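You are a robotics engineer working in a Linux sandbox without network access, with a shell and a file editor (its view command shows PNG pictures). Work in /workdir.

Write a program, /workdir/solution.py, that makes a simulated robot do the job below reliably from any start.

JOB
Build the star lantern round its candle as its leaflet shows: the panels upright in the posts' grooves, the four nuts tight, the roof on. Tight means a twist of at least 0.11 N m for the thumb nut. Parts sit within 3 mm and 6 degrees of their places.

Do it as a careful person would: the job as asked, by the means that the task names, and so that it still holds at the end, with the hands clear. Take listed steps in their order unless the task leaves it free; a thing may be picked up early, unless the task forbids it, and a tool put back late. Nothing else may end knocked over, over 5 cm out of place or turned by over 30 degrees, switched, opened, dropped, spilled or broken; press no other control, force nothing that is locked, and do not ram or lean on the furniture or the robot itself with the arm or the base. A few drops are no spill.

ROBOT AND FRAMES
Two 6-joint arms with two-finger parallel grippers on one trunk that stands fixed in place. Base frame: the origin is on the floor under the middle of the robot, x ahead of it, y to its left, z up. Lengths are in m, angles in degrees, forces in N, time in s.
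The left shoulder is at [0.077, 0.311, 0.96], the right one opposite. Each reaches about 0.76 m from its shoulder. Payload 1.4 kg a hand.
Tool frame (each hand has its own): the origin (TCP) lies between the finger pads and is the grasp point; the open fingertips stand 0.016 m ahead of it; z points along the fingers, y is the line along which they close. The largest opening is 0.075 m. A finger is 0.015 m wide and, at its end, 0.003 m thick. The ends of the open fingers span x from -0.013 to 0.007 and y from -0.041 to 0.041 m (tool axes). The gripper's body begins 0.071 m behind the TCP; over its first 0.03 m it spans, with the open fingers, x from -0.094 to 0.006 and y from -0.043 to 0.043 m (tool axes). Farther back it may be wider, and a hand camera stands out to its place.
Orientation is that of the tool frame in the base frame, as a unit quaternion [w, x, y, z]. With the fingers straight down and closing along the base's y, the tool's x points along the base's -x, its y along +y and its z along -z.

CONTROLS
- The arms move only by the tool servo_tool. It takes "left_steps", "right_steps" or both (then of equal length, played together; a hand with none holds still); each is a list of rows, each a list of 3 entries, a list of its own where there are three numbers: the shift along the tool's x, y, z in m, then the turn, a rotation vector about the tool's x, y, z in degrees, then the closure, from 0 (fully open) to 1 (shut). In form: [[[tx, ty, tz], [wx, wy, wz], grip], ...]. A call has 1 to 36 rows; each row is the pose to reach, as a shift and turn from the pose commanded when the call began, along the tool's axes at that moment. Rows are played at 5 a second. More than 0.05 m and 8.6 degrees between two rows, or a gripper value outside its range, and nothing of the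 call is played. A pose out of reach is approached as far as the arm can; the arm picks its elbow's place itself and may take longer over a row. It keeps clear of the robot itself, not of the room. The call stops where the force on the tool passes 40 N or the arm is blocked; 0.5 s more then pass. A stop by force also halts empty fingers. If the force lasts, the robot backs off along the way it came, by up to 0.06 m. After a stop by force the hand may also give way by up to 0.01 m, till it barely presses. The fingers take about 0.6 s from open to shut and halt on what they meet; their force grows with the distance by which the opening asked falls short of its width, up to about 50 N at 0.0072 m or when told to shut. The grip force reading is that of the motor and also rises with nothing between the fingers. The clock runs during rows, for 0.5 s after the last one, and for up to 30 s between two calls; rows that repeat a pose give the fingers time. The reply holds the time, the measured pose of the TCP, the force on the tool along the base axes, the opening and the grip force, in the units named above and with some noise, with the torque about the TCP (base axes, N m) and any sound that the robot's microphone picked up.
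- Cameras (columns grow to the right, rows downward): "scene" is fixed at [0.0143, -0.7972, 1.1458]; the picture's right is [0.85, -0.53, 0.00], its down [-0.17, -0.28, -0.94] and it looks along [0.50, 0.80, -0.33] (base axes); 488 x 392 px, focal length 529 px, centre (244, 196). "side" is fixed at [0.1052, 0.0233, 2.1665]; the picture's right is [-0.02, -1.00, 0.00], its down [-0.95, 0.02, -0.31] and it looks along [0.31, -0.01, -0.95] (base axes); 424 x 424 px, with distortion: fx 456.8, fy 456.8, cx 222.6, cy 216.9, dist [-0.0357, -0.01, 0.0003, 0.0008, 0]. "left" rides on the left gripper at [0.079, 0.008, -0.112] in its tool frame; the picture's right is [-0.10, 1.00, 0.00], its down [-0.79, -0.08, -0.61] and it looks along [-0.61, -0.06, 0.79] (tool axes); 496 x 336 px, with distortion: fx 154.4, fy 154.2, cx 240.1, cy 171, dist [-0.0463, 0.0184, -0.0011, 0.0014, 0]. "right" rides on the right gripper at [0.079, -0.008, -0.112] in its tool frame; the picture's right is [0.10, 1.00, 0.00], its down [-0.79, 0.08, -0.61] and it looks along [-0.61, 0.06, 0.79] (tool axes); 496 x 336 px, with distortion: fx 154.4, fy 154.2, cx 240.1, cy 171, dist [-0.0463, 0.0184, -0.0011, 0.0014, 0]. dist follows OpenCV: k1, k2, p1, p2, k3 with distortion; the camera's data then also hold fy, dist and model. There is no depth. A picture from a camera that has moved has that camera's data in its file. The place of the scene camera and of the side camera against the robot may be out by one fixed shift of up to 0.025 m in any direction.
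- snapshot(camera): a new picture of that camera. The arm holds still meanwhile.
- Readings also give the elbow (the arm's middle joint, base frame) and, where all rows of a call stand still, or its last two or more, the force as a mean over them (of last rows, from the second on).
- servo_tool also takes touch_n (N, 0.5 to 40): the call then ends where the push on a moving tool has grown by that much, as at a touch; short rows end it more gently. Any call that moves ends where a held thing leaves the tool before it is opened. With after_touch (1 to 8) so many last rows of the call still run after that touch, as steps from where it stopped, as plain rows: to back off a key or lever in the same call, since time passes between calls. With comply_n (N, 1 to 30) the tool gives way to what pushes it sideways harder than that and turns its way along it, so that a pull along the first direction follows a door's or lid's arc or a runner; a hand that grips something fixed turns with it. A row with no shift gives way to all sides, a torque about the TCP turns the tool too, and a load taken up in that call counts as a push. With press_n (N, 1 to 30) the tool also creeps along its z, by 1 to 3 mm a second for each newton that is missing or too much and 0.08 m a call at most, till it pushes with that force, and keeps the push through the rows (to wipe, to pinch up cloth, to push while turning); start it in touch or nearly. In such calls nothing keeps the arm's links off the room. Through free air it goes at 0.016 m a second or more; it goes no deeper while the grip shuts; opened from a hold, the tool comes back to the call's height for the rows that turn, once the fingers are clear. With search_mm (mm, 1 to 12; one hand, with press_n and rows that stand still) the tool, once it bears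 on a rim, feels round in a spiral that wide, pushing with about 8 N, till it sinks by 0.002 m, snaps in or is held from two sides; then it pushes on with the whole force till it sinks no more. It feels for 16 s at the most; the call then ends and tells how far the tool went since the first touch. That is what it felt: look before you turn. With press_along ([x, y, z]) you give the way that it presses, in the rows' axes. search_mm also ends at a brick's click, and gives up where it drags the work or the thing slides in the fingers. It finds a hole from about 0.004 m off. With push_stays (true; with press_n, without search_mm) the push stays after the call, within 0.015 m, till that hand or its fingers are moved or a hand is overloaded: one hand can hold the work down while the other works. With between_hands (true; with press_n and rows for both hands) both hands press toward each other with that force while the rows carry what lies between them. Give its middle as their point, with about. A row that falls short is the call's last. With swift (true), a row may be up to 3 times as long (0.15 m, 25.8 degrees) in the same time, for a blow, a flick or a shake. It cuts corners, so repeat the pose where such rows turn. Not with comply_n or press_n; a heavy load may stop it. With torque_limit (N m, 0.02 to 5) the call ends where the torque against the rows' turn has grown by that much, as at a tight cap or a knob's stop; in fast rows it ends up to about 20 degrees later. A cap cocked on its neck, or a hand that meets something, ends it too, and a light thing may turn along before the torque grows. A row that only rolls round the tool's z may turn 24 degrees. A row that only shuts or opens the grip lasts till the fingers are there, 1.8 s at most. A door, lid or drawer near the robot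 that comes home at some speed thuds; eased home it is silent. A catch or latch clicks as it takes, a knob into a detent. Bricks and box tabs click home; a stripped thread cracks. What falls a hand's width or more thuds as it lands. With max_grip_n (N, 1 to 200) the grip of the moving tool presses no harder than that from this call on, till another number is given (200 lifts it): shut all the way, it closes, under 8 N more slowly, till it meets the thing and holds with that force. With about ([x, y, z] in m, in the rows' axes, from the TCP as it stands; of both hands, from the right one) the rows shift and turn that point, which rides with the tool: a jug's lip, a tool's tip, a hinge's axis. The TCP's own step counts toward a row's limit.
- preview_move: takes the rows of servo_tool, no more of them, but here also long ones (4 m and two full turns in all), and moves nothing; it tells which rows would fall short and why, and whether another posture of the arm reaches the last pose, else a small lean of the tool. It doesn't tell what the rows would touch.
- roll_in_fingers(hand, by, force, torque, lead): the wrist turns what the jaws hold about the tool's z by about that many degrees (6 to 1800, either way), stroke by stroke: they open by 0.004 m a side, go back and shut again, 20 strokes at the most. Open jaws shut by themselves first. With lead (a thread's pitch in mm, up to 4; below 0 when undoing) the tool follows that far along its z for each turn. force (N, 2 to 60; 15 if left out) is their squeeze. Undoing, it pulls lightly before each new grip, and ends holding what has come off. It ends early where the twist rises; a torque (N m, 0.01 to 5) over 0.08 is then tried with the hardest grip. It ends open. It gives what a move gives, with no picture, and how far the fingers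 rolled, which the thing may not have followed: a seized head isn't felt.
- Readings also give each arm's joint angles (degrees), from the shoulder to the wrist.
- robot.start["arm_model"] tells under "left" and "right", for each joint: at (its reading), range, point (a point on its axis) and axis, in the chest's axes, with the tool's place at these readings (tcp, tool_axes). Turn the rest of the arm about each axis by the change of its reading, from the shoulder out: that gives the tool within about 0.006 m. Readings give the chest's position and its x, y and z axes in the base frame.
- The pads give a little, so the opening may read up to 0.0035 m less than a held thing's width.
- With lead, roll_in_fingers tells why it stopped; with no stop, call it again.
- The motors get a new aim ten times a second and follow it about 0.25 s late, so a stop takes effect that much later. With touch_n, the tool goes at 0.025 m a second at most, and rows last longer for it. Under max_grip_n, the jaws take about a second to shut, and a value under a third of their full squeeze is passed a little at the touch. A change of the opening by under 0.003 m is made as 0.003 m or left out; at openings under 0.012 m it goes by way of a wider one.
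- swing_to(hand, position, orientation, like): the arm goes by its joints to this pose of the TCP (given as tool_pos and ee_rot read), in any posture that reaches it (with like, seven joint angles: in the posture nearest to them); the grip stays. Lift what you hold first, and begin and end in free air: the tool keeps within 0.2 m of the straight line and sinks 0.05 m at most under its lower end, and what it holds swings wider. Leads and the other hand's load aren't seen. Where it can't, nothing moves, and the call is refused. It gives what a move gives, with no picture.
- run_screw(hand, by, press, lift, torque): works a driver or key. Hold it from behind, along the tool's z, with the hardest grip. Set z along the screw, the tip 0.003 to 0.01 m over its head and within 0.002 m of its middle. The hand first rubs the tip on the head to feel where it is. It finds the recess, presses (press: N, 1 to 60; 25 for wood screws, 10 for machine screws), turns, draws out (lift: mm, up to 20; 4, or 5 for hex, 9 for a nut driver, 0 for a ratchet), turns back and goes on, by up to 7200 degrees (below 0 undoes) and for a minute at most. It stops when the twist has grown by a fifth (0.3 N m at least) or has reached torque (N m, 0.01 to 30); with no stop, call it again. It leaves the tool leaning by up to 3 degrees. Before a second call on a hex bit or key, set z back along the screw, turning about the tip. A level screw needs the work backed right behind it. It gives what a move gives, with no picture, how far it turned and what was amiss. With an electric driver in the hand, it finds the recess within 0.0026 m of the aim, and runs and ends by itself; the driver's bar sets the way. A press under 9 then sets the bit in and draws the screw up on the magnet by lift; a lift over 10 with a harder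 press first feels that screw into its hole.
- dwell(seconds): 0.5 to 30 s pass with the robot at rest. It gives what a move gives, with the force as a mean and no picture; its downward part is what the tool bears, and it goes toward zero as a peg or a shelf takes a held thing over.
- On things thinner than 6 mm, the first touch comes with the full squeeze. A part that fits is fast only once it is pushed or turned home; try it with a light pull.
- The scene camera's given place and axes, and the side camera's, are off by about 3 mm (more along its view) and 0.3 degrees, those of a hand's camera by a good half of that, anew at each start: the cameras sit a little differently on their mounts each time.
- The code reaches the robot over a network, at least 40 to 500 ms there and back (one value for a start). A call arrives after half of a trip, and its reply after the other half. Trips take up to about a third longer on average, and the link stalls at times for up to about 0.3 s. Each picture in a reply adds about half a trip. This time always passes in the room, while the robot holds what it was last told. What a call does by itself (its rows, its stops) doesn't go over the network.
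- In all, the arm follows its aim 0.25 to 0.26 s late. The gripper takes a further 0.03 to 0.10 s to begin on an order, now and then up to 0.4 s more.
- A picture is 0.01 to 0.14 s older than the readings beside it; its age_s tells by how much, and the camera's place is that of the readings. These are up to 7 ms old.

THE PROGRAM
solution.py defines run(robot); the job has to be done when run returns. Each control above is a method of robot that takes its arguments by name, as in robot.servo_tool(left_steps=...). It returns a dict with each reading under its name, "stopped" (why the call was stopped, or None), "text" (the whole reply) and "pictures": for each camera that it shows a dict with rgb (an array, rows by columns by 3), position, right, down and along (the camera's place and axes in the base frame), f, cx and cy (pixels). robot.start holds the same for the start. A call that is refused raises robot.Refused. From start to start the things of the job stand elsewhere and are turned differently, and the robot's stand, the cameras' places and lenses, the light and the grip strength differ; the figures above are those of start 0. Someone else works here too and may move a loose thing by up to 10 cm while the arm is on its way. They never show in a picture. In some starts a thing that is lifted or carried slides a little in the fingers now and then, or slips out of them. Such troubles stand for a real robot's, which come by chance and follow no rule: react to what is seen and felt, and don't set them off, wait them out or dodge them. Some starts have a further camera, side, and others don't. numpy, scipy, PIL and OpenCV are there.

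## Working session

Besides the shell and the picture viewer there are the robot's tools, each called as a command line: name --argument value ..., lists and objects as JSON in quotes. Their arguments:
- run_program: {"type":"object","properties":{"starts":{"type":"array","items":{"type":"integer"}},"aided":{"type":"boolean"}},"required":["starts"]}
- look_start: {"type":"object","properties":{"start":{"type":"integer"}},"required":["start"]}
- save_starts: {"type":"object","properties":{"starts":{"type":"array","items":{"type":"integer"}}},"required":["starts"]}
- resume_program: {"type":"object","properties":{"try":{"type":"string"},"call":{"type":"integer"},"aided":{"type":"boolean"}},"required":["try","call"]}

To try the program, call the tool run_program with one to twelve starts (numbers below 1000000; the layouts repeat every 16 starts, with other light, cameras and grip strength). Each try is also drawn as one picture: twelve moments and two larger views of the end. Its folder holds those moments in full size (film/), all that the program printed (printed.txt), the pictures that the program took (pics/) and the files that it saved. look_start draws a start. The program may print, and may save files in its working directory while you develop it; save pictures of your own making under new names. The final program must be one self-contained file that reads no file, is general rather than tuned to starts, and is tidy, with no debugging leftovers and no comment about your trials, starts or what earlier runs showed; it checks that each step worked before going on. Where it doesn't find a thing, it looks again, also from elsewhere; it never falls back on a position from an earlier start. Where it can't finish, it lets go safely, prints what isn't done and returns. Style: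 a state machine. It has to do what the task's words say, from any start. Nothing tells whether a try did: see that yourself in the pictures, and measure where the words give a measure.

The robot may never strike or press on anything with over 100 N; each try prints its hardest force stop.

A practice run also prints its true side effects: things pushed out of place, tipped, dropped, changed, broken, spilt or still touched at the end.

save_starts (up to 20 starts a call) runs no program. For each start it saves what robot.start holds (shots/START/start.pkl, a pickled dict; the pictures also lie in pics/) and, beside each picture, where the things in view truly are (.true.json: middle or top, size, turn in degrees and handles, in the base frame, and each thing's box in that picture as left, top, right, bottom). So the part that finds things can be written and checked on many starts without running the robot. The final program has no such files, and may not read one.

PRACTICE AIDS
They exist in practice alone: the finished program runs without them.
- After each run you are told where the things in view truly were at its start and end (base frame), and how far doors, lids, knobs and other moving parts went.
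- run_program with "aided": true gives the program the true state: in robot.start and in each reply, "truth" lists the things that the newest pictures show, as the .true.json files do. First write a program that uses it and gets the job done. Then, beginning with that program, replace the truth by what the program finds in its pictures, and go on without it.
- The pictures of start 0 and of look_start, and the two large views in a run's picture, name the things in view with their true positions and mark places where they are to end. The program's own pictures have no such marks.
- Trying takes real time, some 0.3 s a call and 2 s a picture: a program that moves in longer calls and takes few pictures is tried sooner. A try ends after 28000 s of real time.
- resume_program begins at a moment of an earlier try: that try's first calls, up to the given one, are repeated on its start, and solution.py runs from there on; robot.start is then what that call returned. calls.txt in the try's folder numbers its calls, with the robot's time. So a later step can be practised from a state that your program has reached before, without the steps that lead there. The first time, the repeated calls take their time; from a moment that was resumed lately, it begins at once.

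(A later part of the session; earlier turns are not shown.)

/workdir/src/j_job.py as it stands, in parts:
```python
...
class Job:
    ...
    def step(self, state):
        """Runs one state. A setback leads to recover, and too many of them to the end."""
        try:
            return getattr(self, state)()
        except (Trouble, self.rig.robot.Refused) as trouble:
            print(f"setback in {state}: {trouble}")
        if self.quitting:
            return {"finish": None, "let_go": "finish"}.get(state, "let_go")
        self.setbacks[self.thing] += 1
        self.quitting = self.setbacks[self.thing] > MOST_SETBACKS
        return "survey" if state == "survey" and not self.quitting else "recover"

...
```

run_program --starts '[44,40,34,32,39,43,45,47,41,38,35,37]' --aided true

```text
start 44: the program ran to its end; ended at 2046 s after 737 calls; force stops 0; side effects: none; picture: runs/014_start44/film.png
truly, at the start (base frame, m): lantern base middle [0.524, -0.116, 0.807], turned -170.0 degrees; candle cup middle [0.305, -0.152, 0.757], turned 130.0 degrees; battery candle middle [0.304, 0.129, 0.769], turned -39.0 degrees; grooved post middle [0.457, 0.102, 0.791], turned -89.0 degrees; star panel middle [0.454, 0.212, 0.793], turned -89.0 degrees; grooved post middle [0.458, 0.042, 0.791], turned 1.0 degrees; star panel middle [0.496, 0.213, 0.793], turned -89.0 degrees; grooved post middle [0.532, 0.104, 0.791], turned -89.0 degrees; star panel middle [0.538, 0.214, 0.793], turned -89.0 degrees; grooved post middle [0.533, 0.044, 0.791], turned -179.0 degrees; star panel middle [0.58, 0.214, 0.793], turned -89.0 degrees; top frame middle [0.555, -0.376, 0.762], turned -89.0 degrees; lantern roof middle [0.447, -0.413, 0.771],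 turned 169.0 degrees; thumb nut middle [0.345, -0.35, 0.757], turned 34.0 degrees; thumb nut middle [0.385, -0.13, 0.757], turned -70.0 degrees; thumb nut middle [0.372, -0.255, 0.757], turned 106.0 degrees
truly, at the end (base frame, m): lantern base middle [0.396, 0.011, 0.807], turned -151.0 degrees; candle cup middle [0.305, -0.152, 0.757], turned 130.0 degrees; battery candle middle [0.304, 0.129, 0.769], turned -39.0 degrees; grooved post middle [0.457, 0.102, 0.791], turned -89.0 degrees; star panel middle [0.455, 0.212, 0.793], turned -89.0 degrees; grooved post middle [0.459, 0.042, 0.791], turned 29.0 degrees; star panel middle [0.497, 0.213, 0.793], turned -89.0 degrees; grooved post middle [0.532, 0.104, 0.791], turned -89.0 degrees; star panel middle [0.539, 0.214, 0.793], turned -89.0 degrees; grooved post middle [0.533, 0.044, 0.791], turned -179.0 degrees; star panel middle [0.581, 0.215, 0.793], turned -89.0 degrees; top frame middle [0.556, -0.376, 0.762], turned -89.0 degrees; lantern roof middle [0.447, -0.413, 0.771], turned 169.0 degrees; thumb nut middle [0.345, -0.35, 0.757], turned 34.0 degrees; thumb nut middle [0.38, -0.046, 0.864], turned 28.0 degrees; thumb nut middle [0.372, -0.255, 0.757], turned 106.0 degrees

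start 40: the program ran to its end; ended at 1249 s after 486 calls; force stops 0; side effects: none; picture: runs/014_start40/film.png
truly, at the start (base frame, m): lantern base middle [0.517, -0.112, 0.807], turned 146.0 degrees; candle cup middle [0.411, 0.253, 0.756], turned 21.0 degrees; battery candle middle [0.299, -0.203, 0.769], turned 55.0 degrees; grooved post middle [0.456, 0.058, 0.791], turned -90.0 degrees; star panel middle [0.455, 0.168, 0.793], turned -90.0 degrees; grooved post middle [0.456, -0.002, 0.791], turned 0.0 degrees; star panel middle [0.497, 0.168, 0.793], turned -90.0 degrees; grooved post middle [0.531, 0.058, 0.791], turned -90.0 degrees; star panel middle [0.539, 0.168, 0.793], turned -90.0 degrees; grooved post middle [0.531, -0.002, 0.791], turned -180.0 degrees; star panel middle [0.581, 0.169, 0.793], turned -90.0 degrees; top frame middle [0.547, -0.422, 0.762], turned -90.0 degrees; lantern roof middle [0.31, -0.468, 0.771], turned 2.0 degrees; thumb nut middle [0.33, -0.076, 0.757], turned 100.0 degrees; thumb nut middle [0.314, -0.311, 0.757], turned -134.0 degrees; thumb nut middle [0.386, -0.347, 0.757], turned -116.0 degrees
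truly, at the end (base frame, m): lantern base middle [0.32, -0.014, 0.807], turned 162.0 degrees; candle cup middle [0.322, -0.013, 0.771], turned -125.0 degrees; battery candle middle [0.321, -0.014, 0.786], turned 71.0 degrees; grooved post middle [0.372, 0.013, 0.808], turned 164.0 degrees; star panel middle [0.457, 0.168, 0.793], turned -90.0 degrees; grooved post middle [0.457, -0.002, 0.791], turned 0.0 degrees; star panel middle [0.499, 0.168, 0.793], turned -90.0 degrees; grooved post middle [0.532, 0.058, 0.791], turned -90.0 degrees; star panel middle [0.541, 0.168, 0.793], turned -90.0 degrees; grooved post middle [0.532, -0.002, 0.791], turned -180.0 degrees; star panel middle [0.583, 0.168, 0.793], turned -90.0 degrees; top frame middle [0.547, -0.422, 0.762], turned -90.0 degrees; lantern roof middle [0.31, -0.468, 0.771], turned 2.0 degrees; thumb nut middle [0.29, 0.037, 0.867], turned 49.0 degrees; thumb nut middle [0.314, -0.311, 0.757], turned -134.0 degrees; thumb nut middle [0.386, -0.347, 0.757], turned -116.0 degrees

start 34: the program ran to its end; ended at 750 s after 306 calls; force stops 0; side effects: none; picture: runs/014_start34/film.png
truly, at the start (base frame, m): lantern base middle [0.505, 0.02, 0.807], turned -90.0 degrees; candle cup middle [0.326, 0.25, 0.757], turned -21.0 degrees; battery candle middle [0.615, 0.444, 0.756], turned 9.0 degrees; grooved post middle [0.465, 0.21, 0.791], turned -90.0 degrees; star panel middle [0.464, 0.32, 0.793], turned -90.0 degrees; grooved post middle [0.465, 0.15, 0.791], turned 0.0 degrees; star panel middle [0.506, 0.32, 0.793], turned -90.0 degrees; grooved post middle [0.54, 0.21, 0.791], turned -90.0 degrees; star panel middle [0.548, 0.32, 0.793], turned -90.0 degrees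; grooved post middle [0.54, 0.15, 0.791], turned -180.0 degrees; star panel middle [0.59, 0.32, 0.793], turned -90.0 degrees; top frame middle [0.555, -0.27, 0.762], turned -90.0 degrees; lantern roof middle [0.424, -0.239, 0.771], turned 10.0 degrees; thumb nut middle [0.325, 0.122, 0.757], turned -109.0 degrees; thumb nut middle [0.438, -0.31, 0.757], turned 167.0 degrees; thumb nut middle [0.46, -0.075, 0.757], turned 167.0 degrees
truly, at the end (base frame, m): lantern base middle [0.355, 0.058, 0.807], turned 170.0 degrees; candle cup middle [0.376, 0.088, 0.775], turned 39.0 degrees; battery candle middle [0.615, 0.444, 0.756], turned 9.0 degrees; grooved post middle [0.465, 0.21, 0.791], turned -90.0 degrees; star panel middle [0.465, 0.32, 0.793], turned -90.0 degrees; grooved post middle [0.465, 0.15, 0.791], turned 6.0 degrees; star panel middle [0.507, 0.32, 0.793], turned -90.0 degrees; grooved post middle [0.54, 0.21, 0.791], turned -90.0 degrees; star panel middle [0.549, 0.32, 0.793], turned -90.0 degrees; grooved post middle [0.54, 0.15, 0.791], turned -180.0 degrees; star panel middle [0.591, 0.32, 0.793], turned -90.0 degrees; top frame middle [0.555, -0.27, 0.762], turned -90.0 degrees; lantern roof middle [0.424, -0.239, 0.771], turned 10.0 degrees; thumb nut middle [0.389, 0.009, 0.864], turned 166.0 degrees; thumb nut middle [0.438, -0.31, 0.757], turned 167.0 degrees; thumb nut middle [0.46, -0.075, 0.757], turned 167.0 degrees

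start 32: the program ran to its end; ended at 1266 s after 485 calls; force stops 0; side effects: none; picture: runs/014_start32/film.png
truly, at the start (base frame, m): lantern base middle [0.569, -0.149, 0.807], turned -121.0 degrees; candle cup middle [0.43, -0.051, 0.757], turned -159.0 degrees; battery candle middle [0.412, 0.316, 0.769], turned -164.0 degrees; grooved post middle [0.515, 0.16, 0.791], turned -90.0 degrees; star panel middle [0.514, 0.27, 0.793], turned -90.0 degrees; grooved post middle [0.515, 0.1, 0.791], turned 0.0 degrees; star panel middle [0.556, 0.27, 0.793], turned -90.0 degrees; grooved post middle [0.59, 0.16, 0.791], turned -90.0 degrees; star panel middle [0.598, 0.27, 0.793], turned -90.0 degrees; grooved post middle [0.59, 0.1, 0.791], turned -180.0 degrees; star panel middle [0.64, 0.27, 0.793], turned -90.0 degrees; top frame middle [0.605, -0.32, 0.762], turned -90.0 degrees; lantern roof middle [0.43, -0.422, 0.769], turned -155.0 degrees; thumb nut middle [0.44, -0.296, 0.757], turned 120.0 degrees; thumb nut middle [0.46, -0.118, 0.757], turned -100.0 degrees; thumb nut middle [0.459, 0.073, 0.757], turned 152.0 degrees
truly, at the end (base frame, m): lantern base middle [0.383, 0.12, 0.807], turned -161.0 degrees; candle cup middle [0.43, -0.051, 0.757], turned -159.0 degrees; battery candle middle [0.412, 0.316, 0.769], turned -164.0 degrees; grooved post middle [0.409, 0.173, 0.805], turned -160.0 degrees; star panel middle [0.515, 0.27, 0.793], turned -90.0 degrees; grooved post middle [0.357, 0.066, 0.805], turned 19.0 degrees; star panel middle [0.557, 0.27, 0.793], turned -90.0 degrees; grooved post middle [0.59, 0.16, 0.791], turned -90.0 degrees; star panel middle [0.599, 0.27, 0.793], turned -90.0 degrees; grooved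 post middle [0.59, 0.1, 0.791], turned -180.0 degrees; star panel middle [0.641, 0.27, 0.793], turned -90.0 degrees; top frame middle [0.383, 0.119, 0.852], turned -71.0 degrees; lantern roof middle [0.383, 0.12, 0.871], turned -71.0 degrees; thumb nut middle [0.44, -0.296, 0.757], turned 120.0 degrees; thumb nut middle [0.46, -0.118, 0.757], turned -100.0 degrees; thumb nut middle [0.409, 0.173, 0.864], turned -50.0 degrees

start 39: the program ran to its end; ended at 1609 s after 608 calls; force stops 0; side effects: none; picture: runs/014_start39/film.png
truly, at the start (base frame, m): lantern base middle [0.529, 0.013, 0.807], turned 154.0 degrees; candle cup middle [0.412, 0.388, 0.757], turned -145.0 degrees; battery candle middle [0.379, 0.152, 0.769], turned -154.0 degrees; grooved post middle [0.474, 0.246, 0.791], turned -91.0 degrees; star panel middle [0.476, 0.356, 0.793], turned -91.0 degrees; grooved post middle [0.473, 0.186, 0.791], turned -1.0 degrees; star panel middle [0.518, 0.355, 0.793], turned -91.0 degrees; grooved post middle [0.549, 0.244, 0.791], turned -91.0 degrees; star panel middle [0.56, 0.354, 0.793], turned -91.0 degrees; grooved post middle [0.548, 0.184, 0.791], turned 179.0 degrees; star panel middle [0.602, 0.353, 0.793], turned -91.0 degrees; top frame middle [0.553, -0.236, 0.762], turned -91.0 degrees; lantern roof middle [0.35, -0.256, 0.771], turned 51.0 degrees; thumb nut middle [0.363, 0.043, 0.757], turned -114.0 degrees; thumb nut middle [0.347, -0.058, 0.757], turned 122.0 degrees; thumb nut middle [0.463, -0.266, 0.757], turned 29.0 degrees
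truly, at the end (base frame, m): lantern base middle [0.375, 0.081, 0.807], turned 165.0 degrees; candle cup middle [0.412, 0.388, 0.757], turned -145.0 degrees; battery candle middle [0.389, 0.217, 0.769], turned -145.0 degrees; grooved post middle [0.345, 0.133, 0.805], turned -104.0 degrees; star panel middle [0.477, 0.356, 0.793], turned -91.0 degrees; grooved post middle [0.404, 0.029, 0.805], turned 75.0 degrees; star panel middle [0.519, 0.355, 0.793], turned -91.0 degrees; grooved post middle [0.549, 0.244, 0.791], turned -91.0 degrees; star panel middle [0.561, 0.354, 0.793], turned -91.0 degrees; grooved post middle [0.548, 0.184, 0.791], turned 179.0 degrees; star panel middle [0.603, 0.353, 0.793], turned -91.0 degrees; top frame middle [0.375, 0.08, 0.852], turned -105.0 degrees; lantern roof middle [0.376, 0.08, 0.871], turned -15.0 degrees; thumb nut middle [0.345, 0.133, 0.867], turned -119.0 degrees; thumb nut middle [0.348, -0.058, 0.757], turned 122.0 degrees; thumb nut middle [0.463, -0.266, 0.757], turned 29.0 degrees

start 43: the program ran to its end; ended at 1858 s after 727 calls; force stops 0; side effects: none; picture: runs/014_start43/film.png
truly, at the start (base frame, m): lantern base middle [0.422, 0.205, 0.807], turned -4.0 degrees; candle cup middle [0.307, -0.001, 0.757], turned 33.0 degrees; battery candle middle [0.254, 0.115, 0.769], turned 35.0 degrees; grooved post middle [0.365, 0.36, 0.791], turned -90.0 degrees; star panel middle [0.364, 0.47, 0.793], turned -90.0 degrees; grooved post middle [0.365, 0.3, 0.791], turned 0.0 degrees; star panel middle [0.406, 0.47, 0.793], turned -90.0 degrees; grooved post middle [0.44, 0.36, 0.791], turned -90.0 degrees; star panel middle [0.448, 0.47, 0.793], turned -90.0 degrees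; grooved post middle [0.44, 0.3, 0.791], turned -180.0 degrees; star panel middle [0.49, 0.47, 0.793], turned -90.0 degrees; top frame middle [0.455, -0.12, 0.762], turned -90.0 degrees; lantern roof middle [0.339, -0.186, 0.771], turned -120.0 degrees; thumb nut middle [0.186, -0.11, 0.748], turned 36.0 degrees; thumb nut middle [0.274, -0.102, 0.757], turned -86.0 degrees; thumb nut middle [0.384, 0.057, 0.757], turned -141.0 degrees
truly, at the end (base frame, m): lantern base middle [0.34, 0.079, 0.807], turned -116.0 degrees; candle cup middle [0.288, -0.015, 0.757], turned 50.0 degrees; battery candle middle [0.254, 0.115, 0.769], turned 35.0 degrees; grooved post middle [0.359, 0.023, 0.805], turned 63.0 degrees; star panel middle [0.366, 0.47, 0.793], turned -90.0 degrees; grooved post middle [0.321, 0.135, 0.805], turned -116.0 degrees; star panel middle [0.408, 0.47, 0.793], turned -90.0 degrees; grooved post middle [0.44, 0.36, 0.791], turned -90.0 degrees; star panel middle [0.45, 0.47, 0.793], turned -90.0 degrees; grooved post middle [0.44, 0.3, 0.791], turned 180.0 degrees; star panel middle [0.492, 0.47, 0.793], turned -90.0 degrees; top frame middle [0.341, 0.079, 0.852], turned -116.0 degrees; lantern roof middle [0.327, -0.094, 0.771], turned -117.0 degrees; thumb nut middle [0.186, -0.11, 0.748], turned 36.0 degrees; thumb nut middle [0.435, 0.117, 0.757], turned 176.0 degrees; thumb nut middle [0.221, 0.029, 0.757], turned -96.0 degrees

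start 45: the program ran to its end; ended at 1209 s after 515 calls; force stops 0; side effects: none; picture: runs/014_start45/film.png
truly, at the start (base frame, m): lantern base middle [0.509, -0.164, 0.807], turned -96.0 degrees; candle cup middle [0.392, -0.094, 0.757], turned -30.0 degrees; battery candle middle [0.326, 0.243, 0.769], turned -149.0 degrees; grooved post middle [0.465, 0.11, 0.791], turned -90.0 degrees; star panel middle [0.464, 0.22, 0.793], turned -90.0 degrees; grooved post middle [0.465, 0.05, 0.791], turned 0.0 degrees; star panel middle [0.506, 0.22, 0.793], turned -90.0 degrees; grooved post middle [0.54, 0.11, 0.791], turned -90.0 degrees; star panel middle [0.548, 0.22, 0.793], turned -90.0 degrees; grooved post middle [0.54, 0.05, 0.791], turned -180.0 degrees; star panel middle [0.59, 0.22, 0.793], turned -90.0 degrees; top frame middle [0.555, -0.37, 0.762], turned -90.0 degrees; lantern roof middle [0.338, -0.373, 0.771], turned 82.0 degrees; thumb nut middle [0.328, 0.099, 0.757], turned 89.0 degrees; thumb nut middle [0.452, -0.006, 0.757], turned -85.0 degrees; thumb nut middle [0.482, -0.473, 0.748], turned 29.0 degrees
truly, at the end (base frame, m): lantern base middle [0.339, 0.113, 0.807], turned -150.0 degrees; candle cup middle [0.392, -0.094, 0.757], turned -30.0 degrees; battery candle middle [0.326, 0.243, 0.769], turned -149.0 degrees; grooved post middle [0.281, 0.128, 0.805], turned -60.0 degrees; star panel middle [0.466, 0.22, 0.793], turned -90.0 degrees; grooved post middle [0.396, 0.098, 0.805], turned 120.0 degrees; star panel middle [0.508, 0.22, 0.793], turned -90.0 degrees; grooved post middle [0.54, 0.11, 0.791], turned -90.0 degrees; star panel middle [0.55, 0.22, 0.793], turned -90.0 degrees; grooved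 post middle [0.54, 0.05, 0.791], turned 180.0 degrees; star panel middle [0.592, 0.22, 0.793], turned -90.0 degrees; top frame middle [0.339, 0.113, 0.852], turned -60.0 degrees; lantern roof middle [0.343, 0.084, 0.878], turned 155.0 degrees; thumb nut middle [0.396, 0.098, 0.864], turned 92.0 degrees; thumb nut middle [0.282, 0.128, 0.868], turned -95.0 degrees; thumb nut middle [0.482, -0.473, 0.748], turned 29.0 degrees

start 47: the program ran to its end; ended at 2049 s after 912 calls; force stops 0; side effects: none; picture: runs/014_start47/film.png
truly, at the start (base frame, m): lantern base middle [0.503, -0.072, 0.807], turned -92.0 degrees; candle cup middle [0.426, 0.256, 0.757], turned 138.0 degrees; battery candle middle [0.523, 0.196, 0.769], turned -92.0 degrees; grooved post middle [0.522, 0.153, 0.791], turned -89.0 degrees; star panel middle [0.52, 0.263, 0.793], turned -89.0 degrees; grooved post middle [0.523, 0.093, 0.791], turned 1.0 degrees; star panel middle [0.562, 0.263, 0.793], turned -89.0 degrees; grooved post middle [0.597, 0.154, 0.791], turned -89.0 degrees; star panel middle [0.604, 0.264, 0.793], turned -89.0 degrees; grooved post middle [0.598, 0.094, 0.791], turned -179.0 degrees; star panel middle [0.646, 0.264, 0.793], turned -89.0 degrees; top frame middle [0.617, -0.326, 0.762], turned -89.0 degrees; lantern roof middle [0.381, -0.336, 0.771], turned 4.0 degrees; thumb nut middle [0.503, -0.197, 0.757], turned 156.0 degrees; thumb nut middle [0.455, 0.044, 0.757], turned 167.0 degrees; thumb nut middle [0.403, -0.438, 0.748], turned -123.0 degrees
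truly, at the end (base frame, m): lantern base middle [0.377, 0.143, 0.806], turned 5.0 degrees; candle cup middle [0.426, 0.256, 0.757], turned 138.0 degrees; battery candle middle [0.391, 0.317, 0.769], turned -98.0 degrees; grooved post middle [0.415, 0.188, 0.805], turned -175.0 degrees; star panel middle [0.522, 0.263, 0.793], turned -89.0 degrees; grooved post middle [0.338, 0.098, 0.803], turned 4.0 degrees; star panel middle [0.564, 0.263, 0.793], turned -89.0 degrees; grooved post middle [0.597, 0.154, 0.791], turned -89.0 degrees; star panel middle [0.606, 0.264, 0.793], turned -89.0 degrees; grooved post middle [0.598, 0.094, 0.791], turned -179.0 degrees; star panel middle [0.648, 0.264, 0.793], turned -89.0 degrees; top frame middle [0.376, 0.142, 0.851], turned -175.0 degrees; lantern roof middle [0.375, -0.336, 0.771], turned 1.0 degrees; thumb nut middle [0.339, 0.123, 0.861], turned -108.0 degrees; thumb nut middle [0.455, 0.044, 0.757], turned 167.0 degrees; thumb nut middle [0.403, -0.438, 0.748], turned -123.0 degrees

start 41: the program ran to its end; ended at 1168 s after 556 calls; force stops 0; side effects: none; picture: runs/014_start41/film.png
truly, at the start (base frame, m): lantern base middle [0.498, -0.019, 0.807], turned 95.0 degrees; candle cup middle [0.385, -0.02, 0.757], turned -132.0 degrees; battery candle middle [0.438, 0.251, 0.769], turned 114.0 degrees; grooved post middle [0.514, 0.154, 0.791], turned -91.0 degrees; star panel middle [0.515, 0.264, 0.793], turned -91.0 degrees; grooved post middle [0.513, 0.094, 0.791], turned -1.0 degrees; star panel middle [0.557, 0.263, 0.793], turned -91.0 degrees; grooved post middle [0.589, 0.153, 0.791], turned -91.0 degrees; star panel middle [0.599, 0.263, 0.793], turned -91.0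 degrees; grooved post middle [0.588, 0.093, 0.791], turned 179.0 degrees; star panel middle [0.641, 0.262, 0.793], turned -91.0 degrees; top frame middle [0.594, -0.327, 0.762], turned -91.0 degrees; lantern roof middle [0.538, -0.2, 0.771], turned -101.0 degrees; thumb nut middle [0.386, -0.326, 0.757], turned -59.0 degrees; thumb nut middle [0.453, -0.156, 0.757], turned 114.0 degrees; thumb nut middle [0.553, 0.091, 0.757], turned -18.0 degrees
truly, at the end (base frame, m): lantern base middle [0.411, 0.115, 0.807], turned 88.0 degrees; candle cup middle [0.385, -0.02, 0.757], turned -132.0 degrees; battery candle middle [0.438, 0.243, 0.769], turned 105.0 degrees; grooved post middle [0.368, 0.074, 0.805], turned -92.0 degrees; star panel middle [0.517, 0.264, 0.793], turned -91.0 degrees; grooved post middle [0.37, 0.158, 0.805], turned -90.0 degrees; star panel middle [0.558, 0.263, 0.793], turned -91.0 degrees; grooved post middle [0.454, 0.156, 0.805], turned 179.0 degrees; star panel middle [0.6, 0.263, 0.793], turned -91.0 degrees; grooved post middle [0.451, 0.071, 0.805], turned 88.0 degrees; star panel middle [0.642, 0.262, 0.793], turned -91.0 degrees; top frame middle [0.594, -0.327, 0.762], turned -91.0 degrees; lantern roof middle [0.538, -0.2, 0.771], turned -101.0 degrees; thumb nut middle [0.386, -0.326, 0.757], turned -59.0 degrees; thumb nut middle [0.453, -0.156, 0.757], turned 114.0 degrees; thumb nut middle [0.553, 0.09, 0.757], turned -18.0 degrees

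start 38: the program ran to its end; ended at 1408 s after 679 calls; force stops 0; side effects: none; picture: runs/014_start38/film.png
truly, at the start (base frame, m): lantern base middle [0.58, 0.039, 0.807], turned -169.0 degrees; candle cup middle [0.39, 0.339, 0.757], turned -138.0 degrees; battery candle middle [0.394, 0.119, 0.769], turned -48.0 degrees; grooved post middle [0.515, 0.21, 0.791], turned -90.0 degrees; star panel middle [0.514, 0.32, 0.793], turned -90.0 degrees; grooved post middle [0.515, 0.15, 0.791], turned 0.0 degrees; star panel middle [0.556, 0.32, 0.793], turned -90.0 degrees; grooved post middle [0.59, 0.21, 0.791], turned -90.0 degrees; star panel middle [0.598, 0.32, 0.793], turned -90.0 degrees; grooved post middle [0.59, 0.15, 0.791], turned -180.0 degrees; star panel middle [0.64, 0.32, 0.793], turned -90.0 degrees; top frame middle [0.605, -0.27, 0.762], turned -90.0 degrees; lantern roof middle [0.451, -0.232, 0.771], turned 33.0 degrees; thumb nut middle [0.431, -0.336, 0.757], turned 117.0 degrees; thumb nut middle [0.338, -0.105, 0.748], turned 176.0 degrees; thumb nut middle [0.435, -0.058, 0.757], turned 45.0 degrees
truly, at the end (base frame, m): lantern base middle [0.416, 0.121, 0.807], turned -180.0 degrees; candle cup middle [0.39, 0.339, 0.757], turned -138.0 degrees; battery candle middle [0.423, 0.254, 0.769], turned -31.0 degrees; grooved post middle [0.375, 0.162, 0.805], turned -90.0 degrees; star panel middle [0.375, 0.12, 0.807], turned -90.0 degrees; grooved post middle [0.375, 0.078, 0.805], turned 0.0 degrees; star panel middle [0.459, 0.121, 0.807], turned 90.0 degrees; grooved post middle [0.459, 0.163, 0.805], turned -180.0 degrees; star panel middle [0.417, 0.163, 0.807], turned 1.0 degrees; grooved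 post middle [0.459, 0.078, 0.805], turned 91.0 degrees; star panel middle [0.417, 0.078, 0.807], turned -180.0 degrees; top frame middle [0.417, 0.121, 0.852], turned 0.0 degrees; lantern roof middle [0.417, 0.121, 0.871], turned 90.0 degrees; thumb nut middle [0.431, -0.336, 0.757], turned 117.0 degrees; thumb nut middle [0.338, -0.105, 0.748], turned 176.0 degrees; thumb nut middle [0.435, -0.058, 0.757], turned 45.0 degrees

start 35: the program ran to its end; ended at 1301 s after 560 calls; force stops 0; side effects: none; picture: runs/014_start35/film.png
truly, at the start (base frame, m): lantern base middle [0.522, 0.017, 0.807], turned -17.0 degrees; candle cup middle [0.299, 0.091, 0.755], turned -144.0 degrees; battery candle middle [0.393, 0.315, 0.769], turned 117.0 degrees; grooved post middle [0.464, 0.177, 0.791], turned -89.0 degrees; star panel middle [0.461, 0.287, 0.793], turned -89.0 degrees; grooved post middle [0.465, 0.117, 0.791], turned 1.0 degrees; star panel middle [0.503, 0.287, 0.793], turned -89.0 degrees; grooved post middle [0.539, 0.178, 0.791], turned -89.0 degrees; star panel middle [0.545, 0.288, 0.793], turned -89.0 degrees; grooved post middle [0.54, 0.118, 0.791], turned -179.0 degrees; star panel middle [0.587, 0.289, 0.793], turned -89.0 degrees; top frame middle [0.563, -0.302, 0.762], turned -89.0 degrees; lantern roof middle [0.329, -0.203, 0.771], turned 108.0 degrees; thumb nut middle [0.335, -0.317, 0.757], turned 55.0 degrees; thumb nut middle [0.471, -0.131, 0.757], turned -86.0 degrees; thumb nut middle [0.468, -0.215, 0.757], turned 101.0 degrees
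truly, at the end (base frame, m): lantern base middle [0.365, 0.056, 0.807], turned -89.0 degrees; candle cup middle [0.365, 0.056, 0.771], turned -90.0 degrees; battery candle middle [0.393, 0.315, 0.769], turned 117.0 degrees; grooved post middle [0.322, 0.097, 0.806], turned -88.0 degrees; star panel middle [0.322, 0.055, 0.807], turned -89.0 degrees; grooved post middle [0.323, 0.013, 0.806], turned 91.0 degrees; star panel middle [0.364, 0.098, 0.807], turned 1.0 degrees; grooved post middle [0.406, 0.099, 0.806], turned -179.0 degrees; star panel middle [0.407, 0.057, 0.807], turned -89.0 degrees; grooved post middle [0.408, 0.015, 0.806], turned 92.0 degrees; star panel middle [0.362, 0.032, 0.859], turned 170.0 degrees; top frame middle [0.563, -0.302, 0.762], turned -89.0 degrees; lantern roof middle [0.329, -0.203, 0.771], turned 108.0 degrees; thumb nut middle [0.335, -0.317, 0.757], turned 55.0 degrees; thumb nut middle [0.471, -0.131, 0.757], turned -86.0 degrees; thumb nut middle [0.468, -0.215, 0.757], turned 101.0 degrees

start 37: the program ran to its end; ended at 1358 s after 559 calls; force stops 0; side effects: none; picture: runs/014_start37/film.png
truly, at the start (base frame, m): lantern base middle [0.526, 0.139, 0.807], turned -142.0 degrees; candle cup middle [0.365, 0.05, 0.757], turned -27.0 degrees; battery candle middle [0.401, 0.133, 0.769], turned 63.0 degrees; grooved post middle [0.515, 0.31, 0.791], turned -90.0 degrees; star panel middle [0.514, 0.42, 0.793], turned -90.0 degrees; grooved post middle [0.515, 0.25, 0.791], turned 0.0 degrees; star panel middle [0.556, 0.42, 0.793], turned -90.0 degrees; grooved post middle [0.59, 0.31, 0.791], turned -90.0 degrees; star panel middle [0.598, 0.42, 0.793], turned -90.0 degrees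; grooved post middle [0.59, 0.25, 0.791], turned -180.0 degrees; star panel middle [0.64, 0.42, 0.793], turned -90.0 degrees; top frame middle [0.605, -0.17, 0.762], turned -90.0 degrees; lantern roof middle [0.381, -0.195, 0.771], turned 75.0 degrees; thumb nut middle [0.463, 0.319, 0.757], turned -124.0 degrees; thumb nut middle [0.343, 0.143, 0.751], turned -126.0 degrees; thumb nut middle [0.505, -0.122, 0.757], turned -153.0 degrees
truly, at the end (base frame, m): lantern base middle [0.417, 0.118, 0.807], turned -178.0 degrees; candle cup middle [0.386, 0.264, 0.757], turned 10.0 degrees; battery candle middle [0.385, 0.369, 0.769], turned 103.0 degrees; grooved post middle [0.373, 0.158, 0.805], turned -88.0 degrees; star panel middle [0.374, 0.116, 0.807], turned -88.0 degrees; grooved post middle [0.456, 0.162, 0.805], turned -178.0 degrees; star panel middle [0.459, 0.119, 0.807], turned 93.0 degrees; grooved post middle [0.376, 0.074, 0.805], turned 3.0 degrees; star panel middle [0.415, 0.159, 0.807], turned -178.0 degrees; grooved post middle [0.46, 0.077, 0.805], turned 92.0 degrees; star panel middle [0.418, 0.076, 0.807], turned -177.0 degrees; top frame middle [0.417, 0.118, 0.852], turned -88.0 degrees; lantern roof middle [0.416, 0.118, 0.871], turned 92.0 degrees; thumb nut middle [0.463, 0.319, 0.757], turned -124.0 degrees; thumb nut middle [0.371, -0.008, 0.757], turned 139.0 degrees; thumb nut middle [0.505, -0.122, 0.757], turned -153.0 degrees
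```

```bash
cd /workdir && for s in 44 40 34 32 39 43 45 47 41 38 35 37; do echo "== $s: $(tail -2 runs/014_start$s/out.txt | head -1 | cut -c1-100)"; grep -E "^#.* take |setback|CRASH|not done|built" runs/014_start$s/out.txt | sed -E 's/ r=[0-9]+ cpu=[0-9]+//; s/ at\[.*tool/ /; s/ slant0//; s/ stop0//; s/ open[0-9]+//; s/take //; s/setback in /!/' | cut -c1-90 | tr '\n' ';' | cut -c1-1900; echo; done
```

```text
== 44: not done: 3 nut, 1 cup, 1 candle, 4 post
#41 t=116 base right seat=None  0/0;#66 t=174 nut right seat=0  0/0;!thread: there is no room to start the nut;!thread: there is no room to start the nut;!thread: there is no room to start the nut;#145 t=338 nut right seat=0  0/0;!inspect: the base is not where it was;!search: a base is nowhere to be seen;!search: a base is nowhere to be seen;!search: a base is nowhere to be seen;!search: a base is nowhere to be seen;!search: a base is nowhere to be seen;!search: a base is nowhere to be seen;!search: a base is nowhere to be seen;!search: a base is nowhere to be seen;not done: 3 nut, 1 cup, 1 candle, 4 post;

== 40: the lantern is built
#41 t=116 nut left seat=None  0/0;#64 t=181 base right seat=None  0/0;#89 t=240 nut left seat=2  0/0;!plan: no way to move the base;!plan: no way to move the base;#139 t=440 nut right seat=3  0/0;#282 t=809 cup left seat=0  6/18;#329 t=910 candle right seat=0  0/3;#391 t=1044 post left seat=1  12/12;!insert: the post does not go in;the lantern is built;

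== 34: not done: 1 cup, 1 candle, 4 post
#47 t=135 base left seat=None  10/10;#70 t=186 base right seat=None  0/0;#93 t=234 nut left seat=1  0/0;#233 t=602 base left seat=None  0/0;#256 t=655 cup left seat=0  18/18;!align: the cup does not come to rest over its seat;!carry: there is no free way;!carry: there is no free way;!carry: there is no free way;!carry: there is no free way;!carry: there is no free way;!carry: there is no free way;!carry: there is no free way;!carry: there is no free way;!carry: there is no free way;not done: 1 cup, 1 candle, 4 post;

== 32: the lantern is built
#41 t=113 nut left seat=None  0/0;#63 t=171 base right seat=None  10/10;#86 t=224 post left seat=2  6/6;#129 t=323 post left seat=0  12/12;#175 t=422 frame right seat=0  24/24;#217 t=506 nut left seat=2  0/0;#356 t=860 nut left seat=0  0/0;!inspect: the roof is not where it was;#442 t=1174 roof right seat=0  24/24;the lantern is built;

== 39: the lantern is built
#41 t=121 candle left seat=None  0/0;#62 t=166 nut left seat=None  0/0;#83 t=222 nut left seat=None  0/0;#104 t=282 base right seat=None  10/10;#129 t=344 post left seat=2  0/0;!insert: the post does not go in;#186 t=482 post left seat=0  12/12;#231 t=585 frame right seat=0  6/6;#278 t=686 nut left seat=2  0/0;#337 t=973 nut left seat=None  0/0;#359 t=1027 nut left seat=None  0/0;#381 t=1084 nut left seat=0  0/0;#573 t=1529 roof right seat=0  12/12;the lantern is built;

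== 43: not done: 1 roof
#41 t=121 nut left seat=None  6/6;#63 t=178 base left seat=None  0/0;#86 t=236 post left seat=0  0/0;#129 t=346 post left seat=2  12/12;#168 t=441 frame right seat=0  0/0;#211 t=532 nut left seat=0  0/0;#345 t=911 nut left seat=None  12/12;!take: the nut is not in the fingers;!plan: no way to move the nut;!inspect: the nut is not where it was;#387 t=1045 nut left seat=None  12/12;!take: the nut is not in the fingers;#411 t=1108 nut left seat=2  0/0;#460 t=1227 roof left seat=0  24/24;!insert: the roof does not go in;!insert: the roof does not go in;!insert: the roof does not go in;!inspect: the roof is not where it was;#566 t=1477 roof left seat=0  0/0;!insert: the roof does not go in;!insert: the roof does not go in;#641 t=1655 roof left seat=0  0/0;!insert: the roof does not go in;!insert: the roof does not go in;!insert: the roof does not go in;not done: 1 roof;

== 45: not done: 1 roof
#41 t=108 nut left seat=None  0/0;#63 t=165 nut left seat=None  0/0;#88 t=233 base right seat=None  0/0;#113 t=290 post left seat=0  0/0;#150 t=370 post left seat=2  0/0;#188 t=458 frame right seat=0  0/0;#226 t=531 nut left seat=0  0/0;#276 t=692 nut left seat=2  0/0;#409 t=1010 roof right seat=0  12/12;!insert: the roof does not go in;!insert: the roof does not go in;!insert: the roof does not go in;!carry: there is no free way;!carry: there is no free way;!carry: there is no free way;!carry: there is no free way;!carry: there is no free way;!carry: there is no free way;!carry: there is no free way;not done: 1 roof;

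== 47: not done: 1 roof
#42 t=117 candle left seat=None  0/0;#66 t=171 base left seat=None  20/20;!take: the base does not come up;#94 t=243 base left seat=None  20/20;!take: the base does not come up;#120 t=310 base left seat=None  10/10;#148 t=379 post left seat=0  6/6;#180 t=448 post left seat=2  12/12;#218 t=536 frame right seat=0  30/30;#270 t=643 nut left seat=0  0/0;!take: the nut is not where it was;#284 t=677 nut left seat=0  0/0;!take: the nut is not where it was;#297 t=706 nut right seat=None  0/0;#320 t=763 nut left seat=0  0/0;#459 t=1106 nut right seat=None  0/0;#481 t=1154 nut left seat=2  0/0;#604 t=1501 roof right seat=0  30/30;!insert: the roof does not go in;!align: the roof does not come to rest over its seat;!insert: the roof does not go in;#722 t=1724 roof right seat=0  30/30;!align: the roof does not come to rest over its seat;!align: the roof does not come to rest over its seat;!align: the roof does not come to rest over its seat;#818 t=1889 roof right seat=0  30/30;!align: the roof does not come to rest over its seat;!align: the roof does not come to rest over its seat;!align: the roof does not come to rest over its seat;not done: 1 roof;

== 41: not done: 4 panel, 1 frame, 1 roof
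#41 t=116 base right seat=None  0/0;#65 t=174 post left seat=0  7/6;#105 t=265 post left seat=3  12/12;#145 t=353 post left seat=2  24/24;!insert: the post does not go in;#215 t=506 post left seat=1  30/30;!insert: the post does not go in;!align: the post does not come to rest over its seat;!insert: the post does not go in;#328 t=714 post left seat=1  30/30;!align: the post does not come to rest over its seat;!insert: the post does not go in;#435 t=908 panel left seat=3  6/6 slant3;!take: the panel is not where it was;#451 t=956 panel left seat=3  6/6 slant3;!insert: the panel does not go in;!insert: the panel does not go in;!align: the right arm fell short;!align: the right arm fell short;!align: the right arm fell short;!align: the right arm fell short;!align: the right arm fell short;!align: the right arm fell short;!align: the right arm fell short;!let_go: the left arm fell short;not done: 4 panel, 1 frame, 1 roof;

== 38: the lantern is built
#41 t=110 candle left seat=None  0/0;#62 t=153 base left seat=None  10/10;#89 t=212 base left seat=None  0/0;#111 t=253 base left seat=None  0/0;#136 t=307 post left seat=3  0/0;#143 t=323 post left seat=3  0/0;!take: stopped in row 2 (left hand): the held thing left the tool; the commanded pose is n;#163 t=368 post left seat=3  0/0;#197 t=445 post left seat=0  0/0;!insert: the post does not go in;#283 t=609 post left seat=2  18/18;#324 t=695 post left seat=1  18/18;#367 t=790 panel left seat=3  2/0;#417 t=880 panel left seat=1  1/0;#469 t=982 panel left seat=2  7/6 slant6;#525 t=1090 panel left seat=0  29/30 stop35;!take: the panel is not in the fingers;#555 t=1160 panel left seat=0  25/30 stop35;#609 t=1261 frame right seat=0  24/24;#647 t=1340 roof right seat=0  30/30;the lantern is built;

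== 35: not done: 1 panel, 1 frame, 1 roof
#42 t=126 cup left seat=None  24/12;#65 t=189 base left seat=None  0/0;#88 t=248 base right seat=None  0/0;#117 t=323 cup left seat=0  18/18;#152 t=403 post left seat=3  0/0;#191 t=500 post left seat=0  0/0;#227 t=584 post left seat=2  6/6;#265 t=675 post left seat=1  12/12;#306 t=771 panel left seat=3  2/0;#352 t=867 panel left seat=2  1/0;#389 t=947 panel left seat=1  5/6;#435 t=1037 panel left seat=0  8/6 slant6;!insert: the panel does not go in;!insert: the panel does not go in;!insert: the panel does not go in;!carry: out of reach;!carry: out of reach;!carry: out of reach;!carry: out of reach;!carry: out of reach;!carry: out of reach;!carry: out of reach;not done: 1 panel, 1 frame, 1 roof;

== 37: the lantern is built
#41 t=124 cup left seat=None  0/0;#63 t=177 candle left seat=None  0/0;#84 t=226 nut left seat=None  13/18;#106 t=283 base left seat=None  0/0;#130 t=342 post left seat=3  0/0;#166 t=434 post left seat=2  0/0;#213 t=549 post left seat=None  18/18;#234 t=598 post left seat=0  6/6;#278 t=707 post left seat=1  18/18;#315 t=797 panel left seat=3  2/0;#367 t=917 panel left seat=1  12/12;#403 t=1002 panel left seat=2  31/30 slant6;#442 t=1091 panel left seat=0  29/30 stop35;#480 t=1176 frame right seat=0  18/18;#521 t=1271 roof right seat=0  30/30;the lantern is built;
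```

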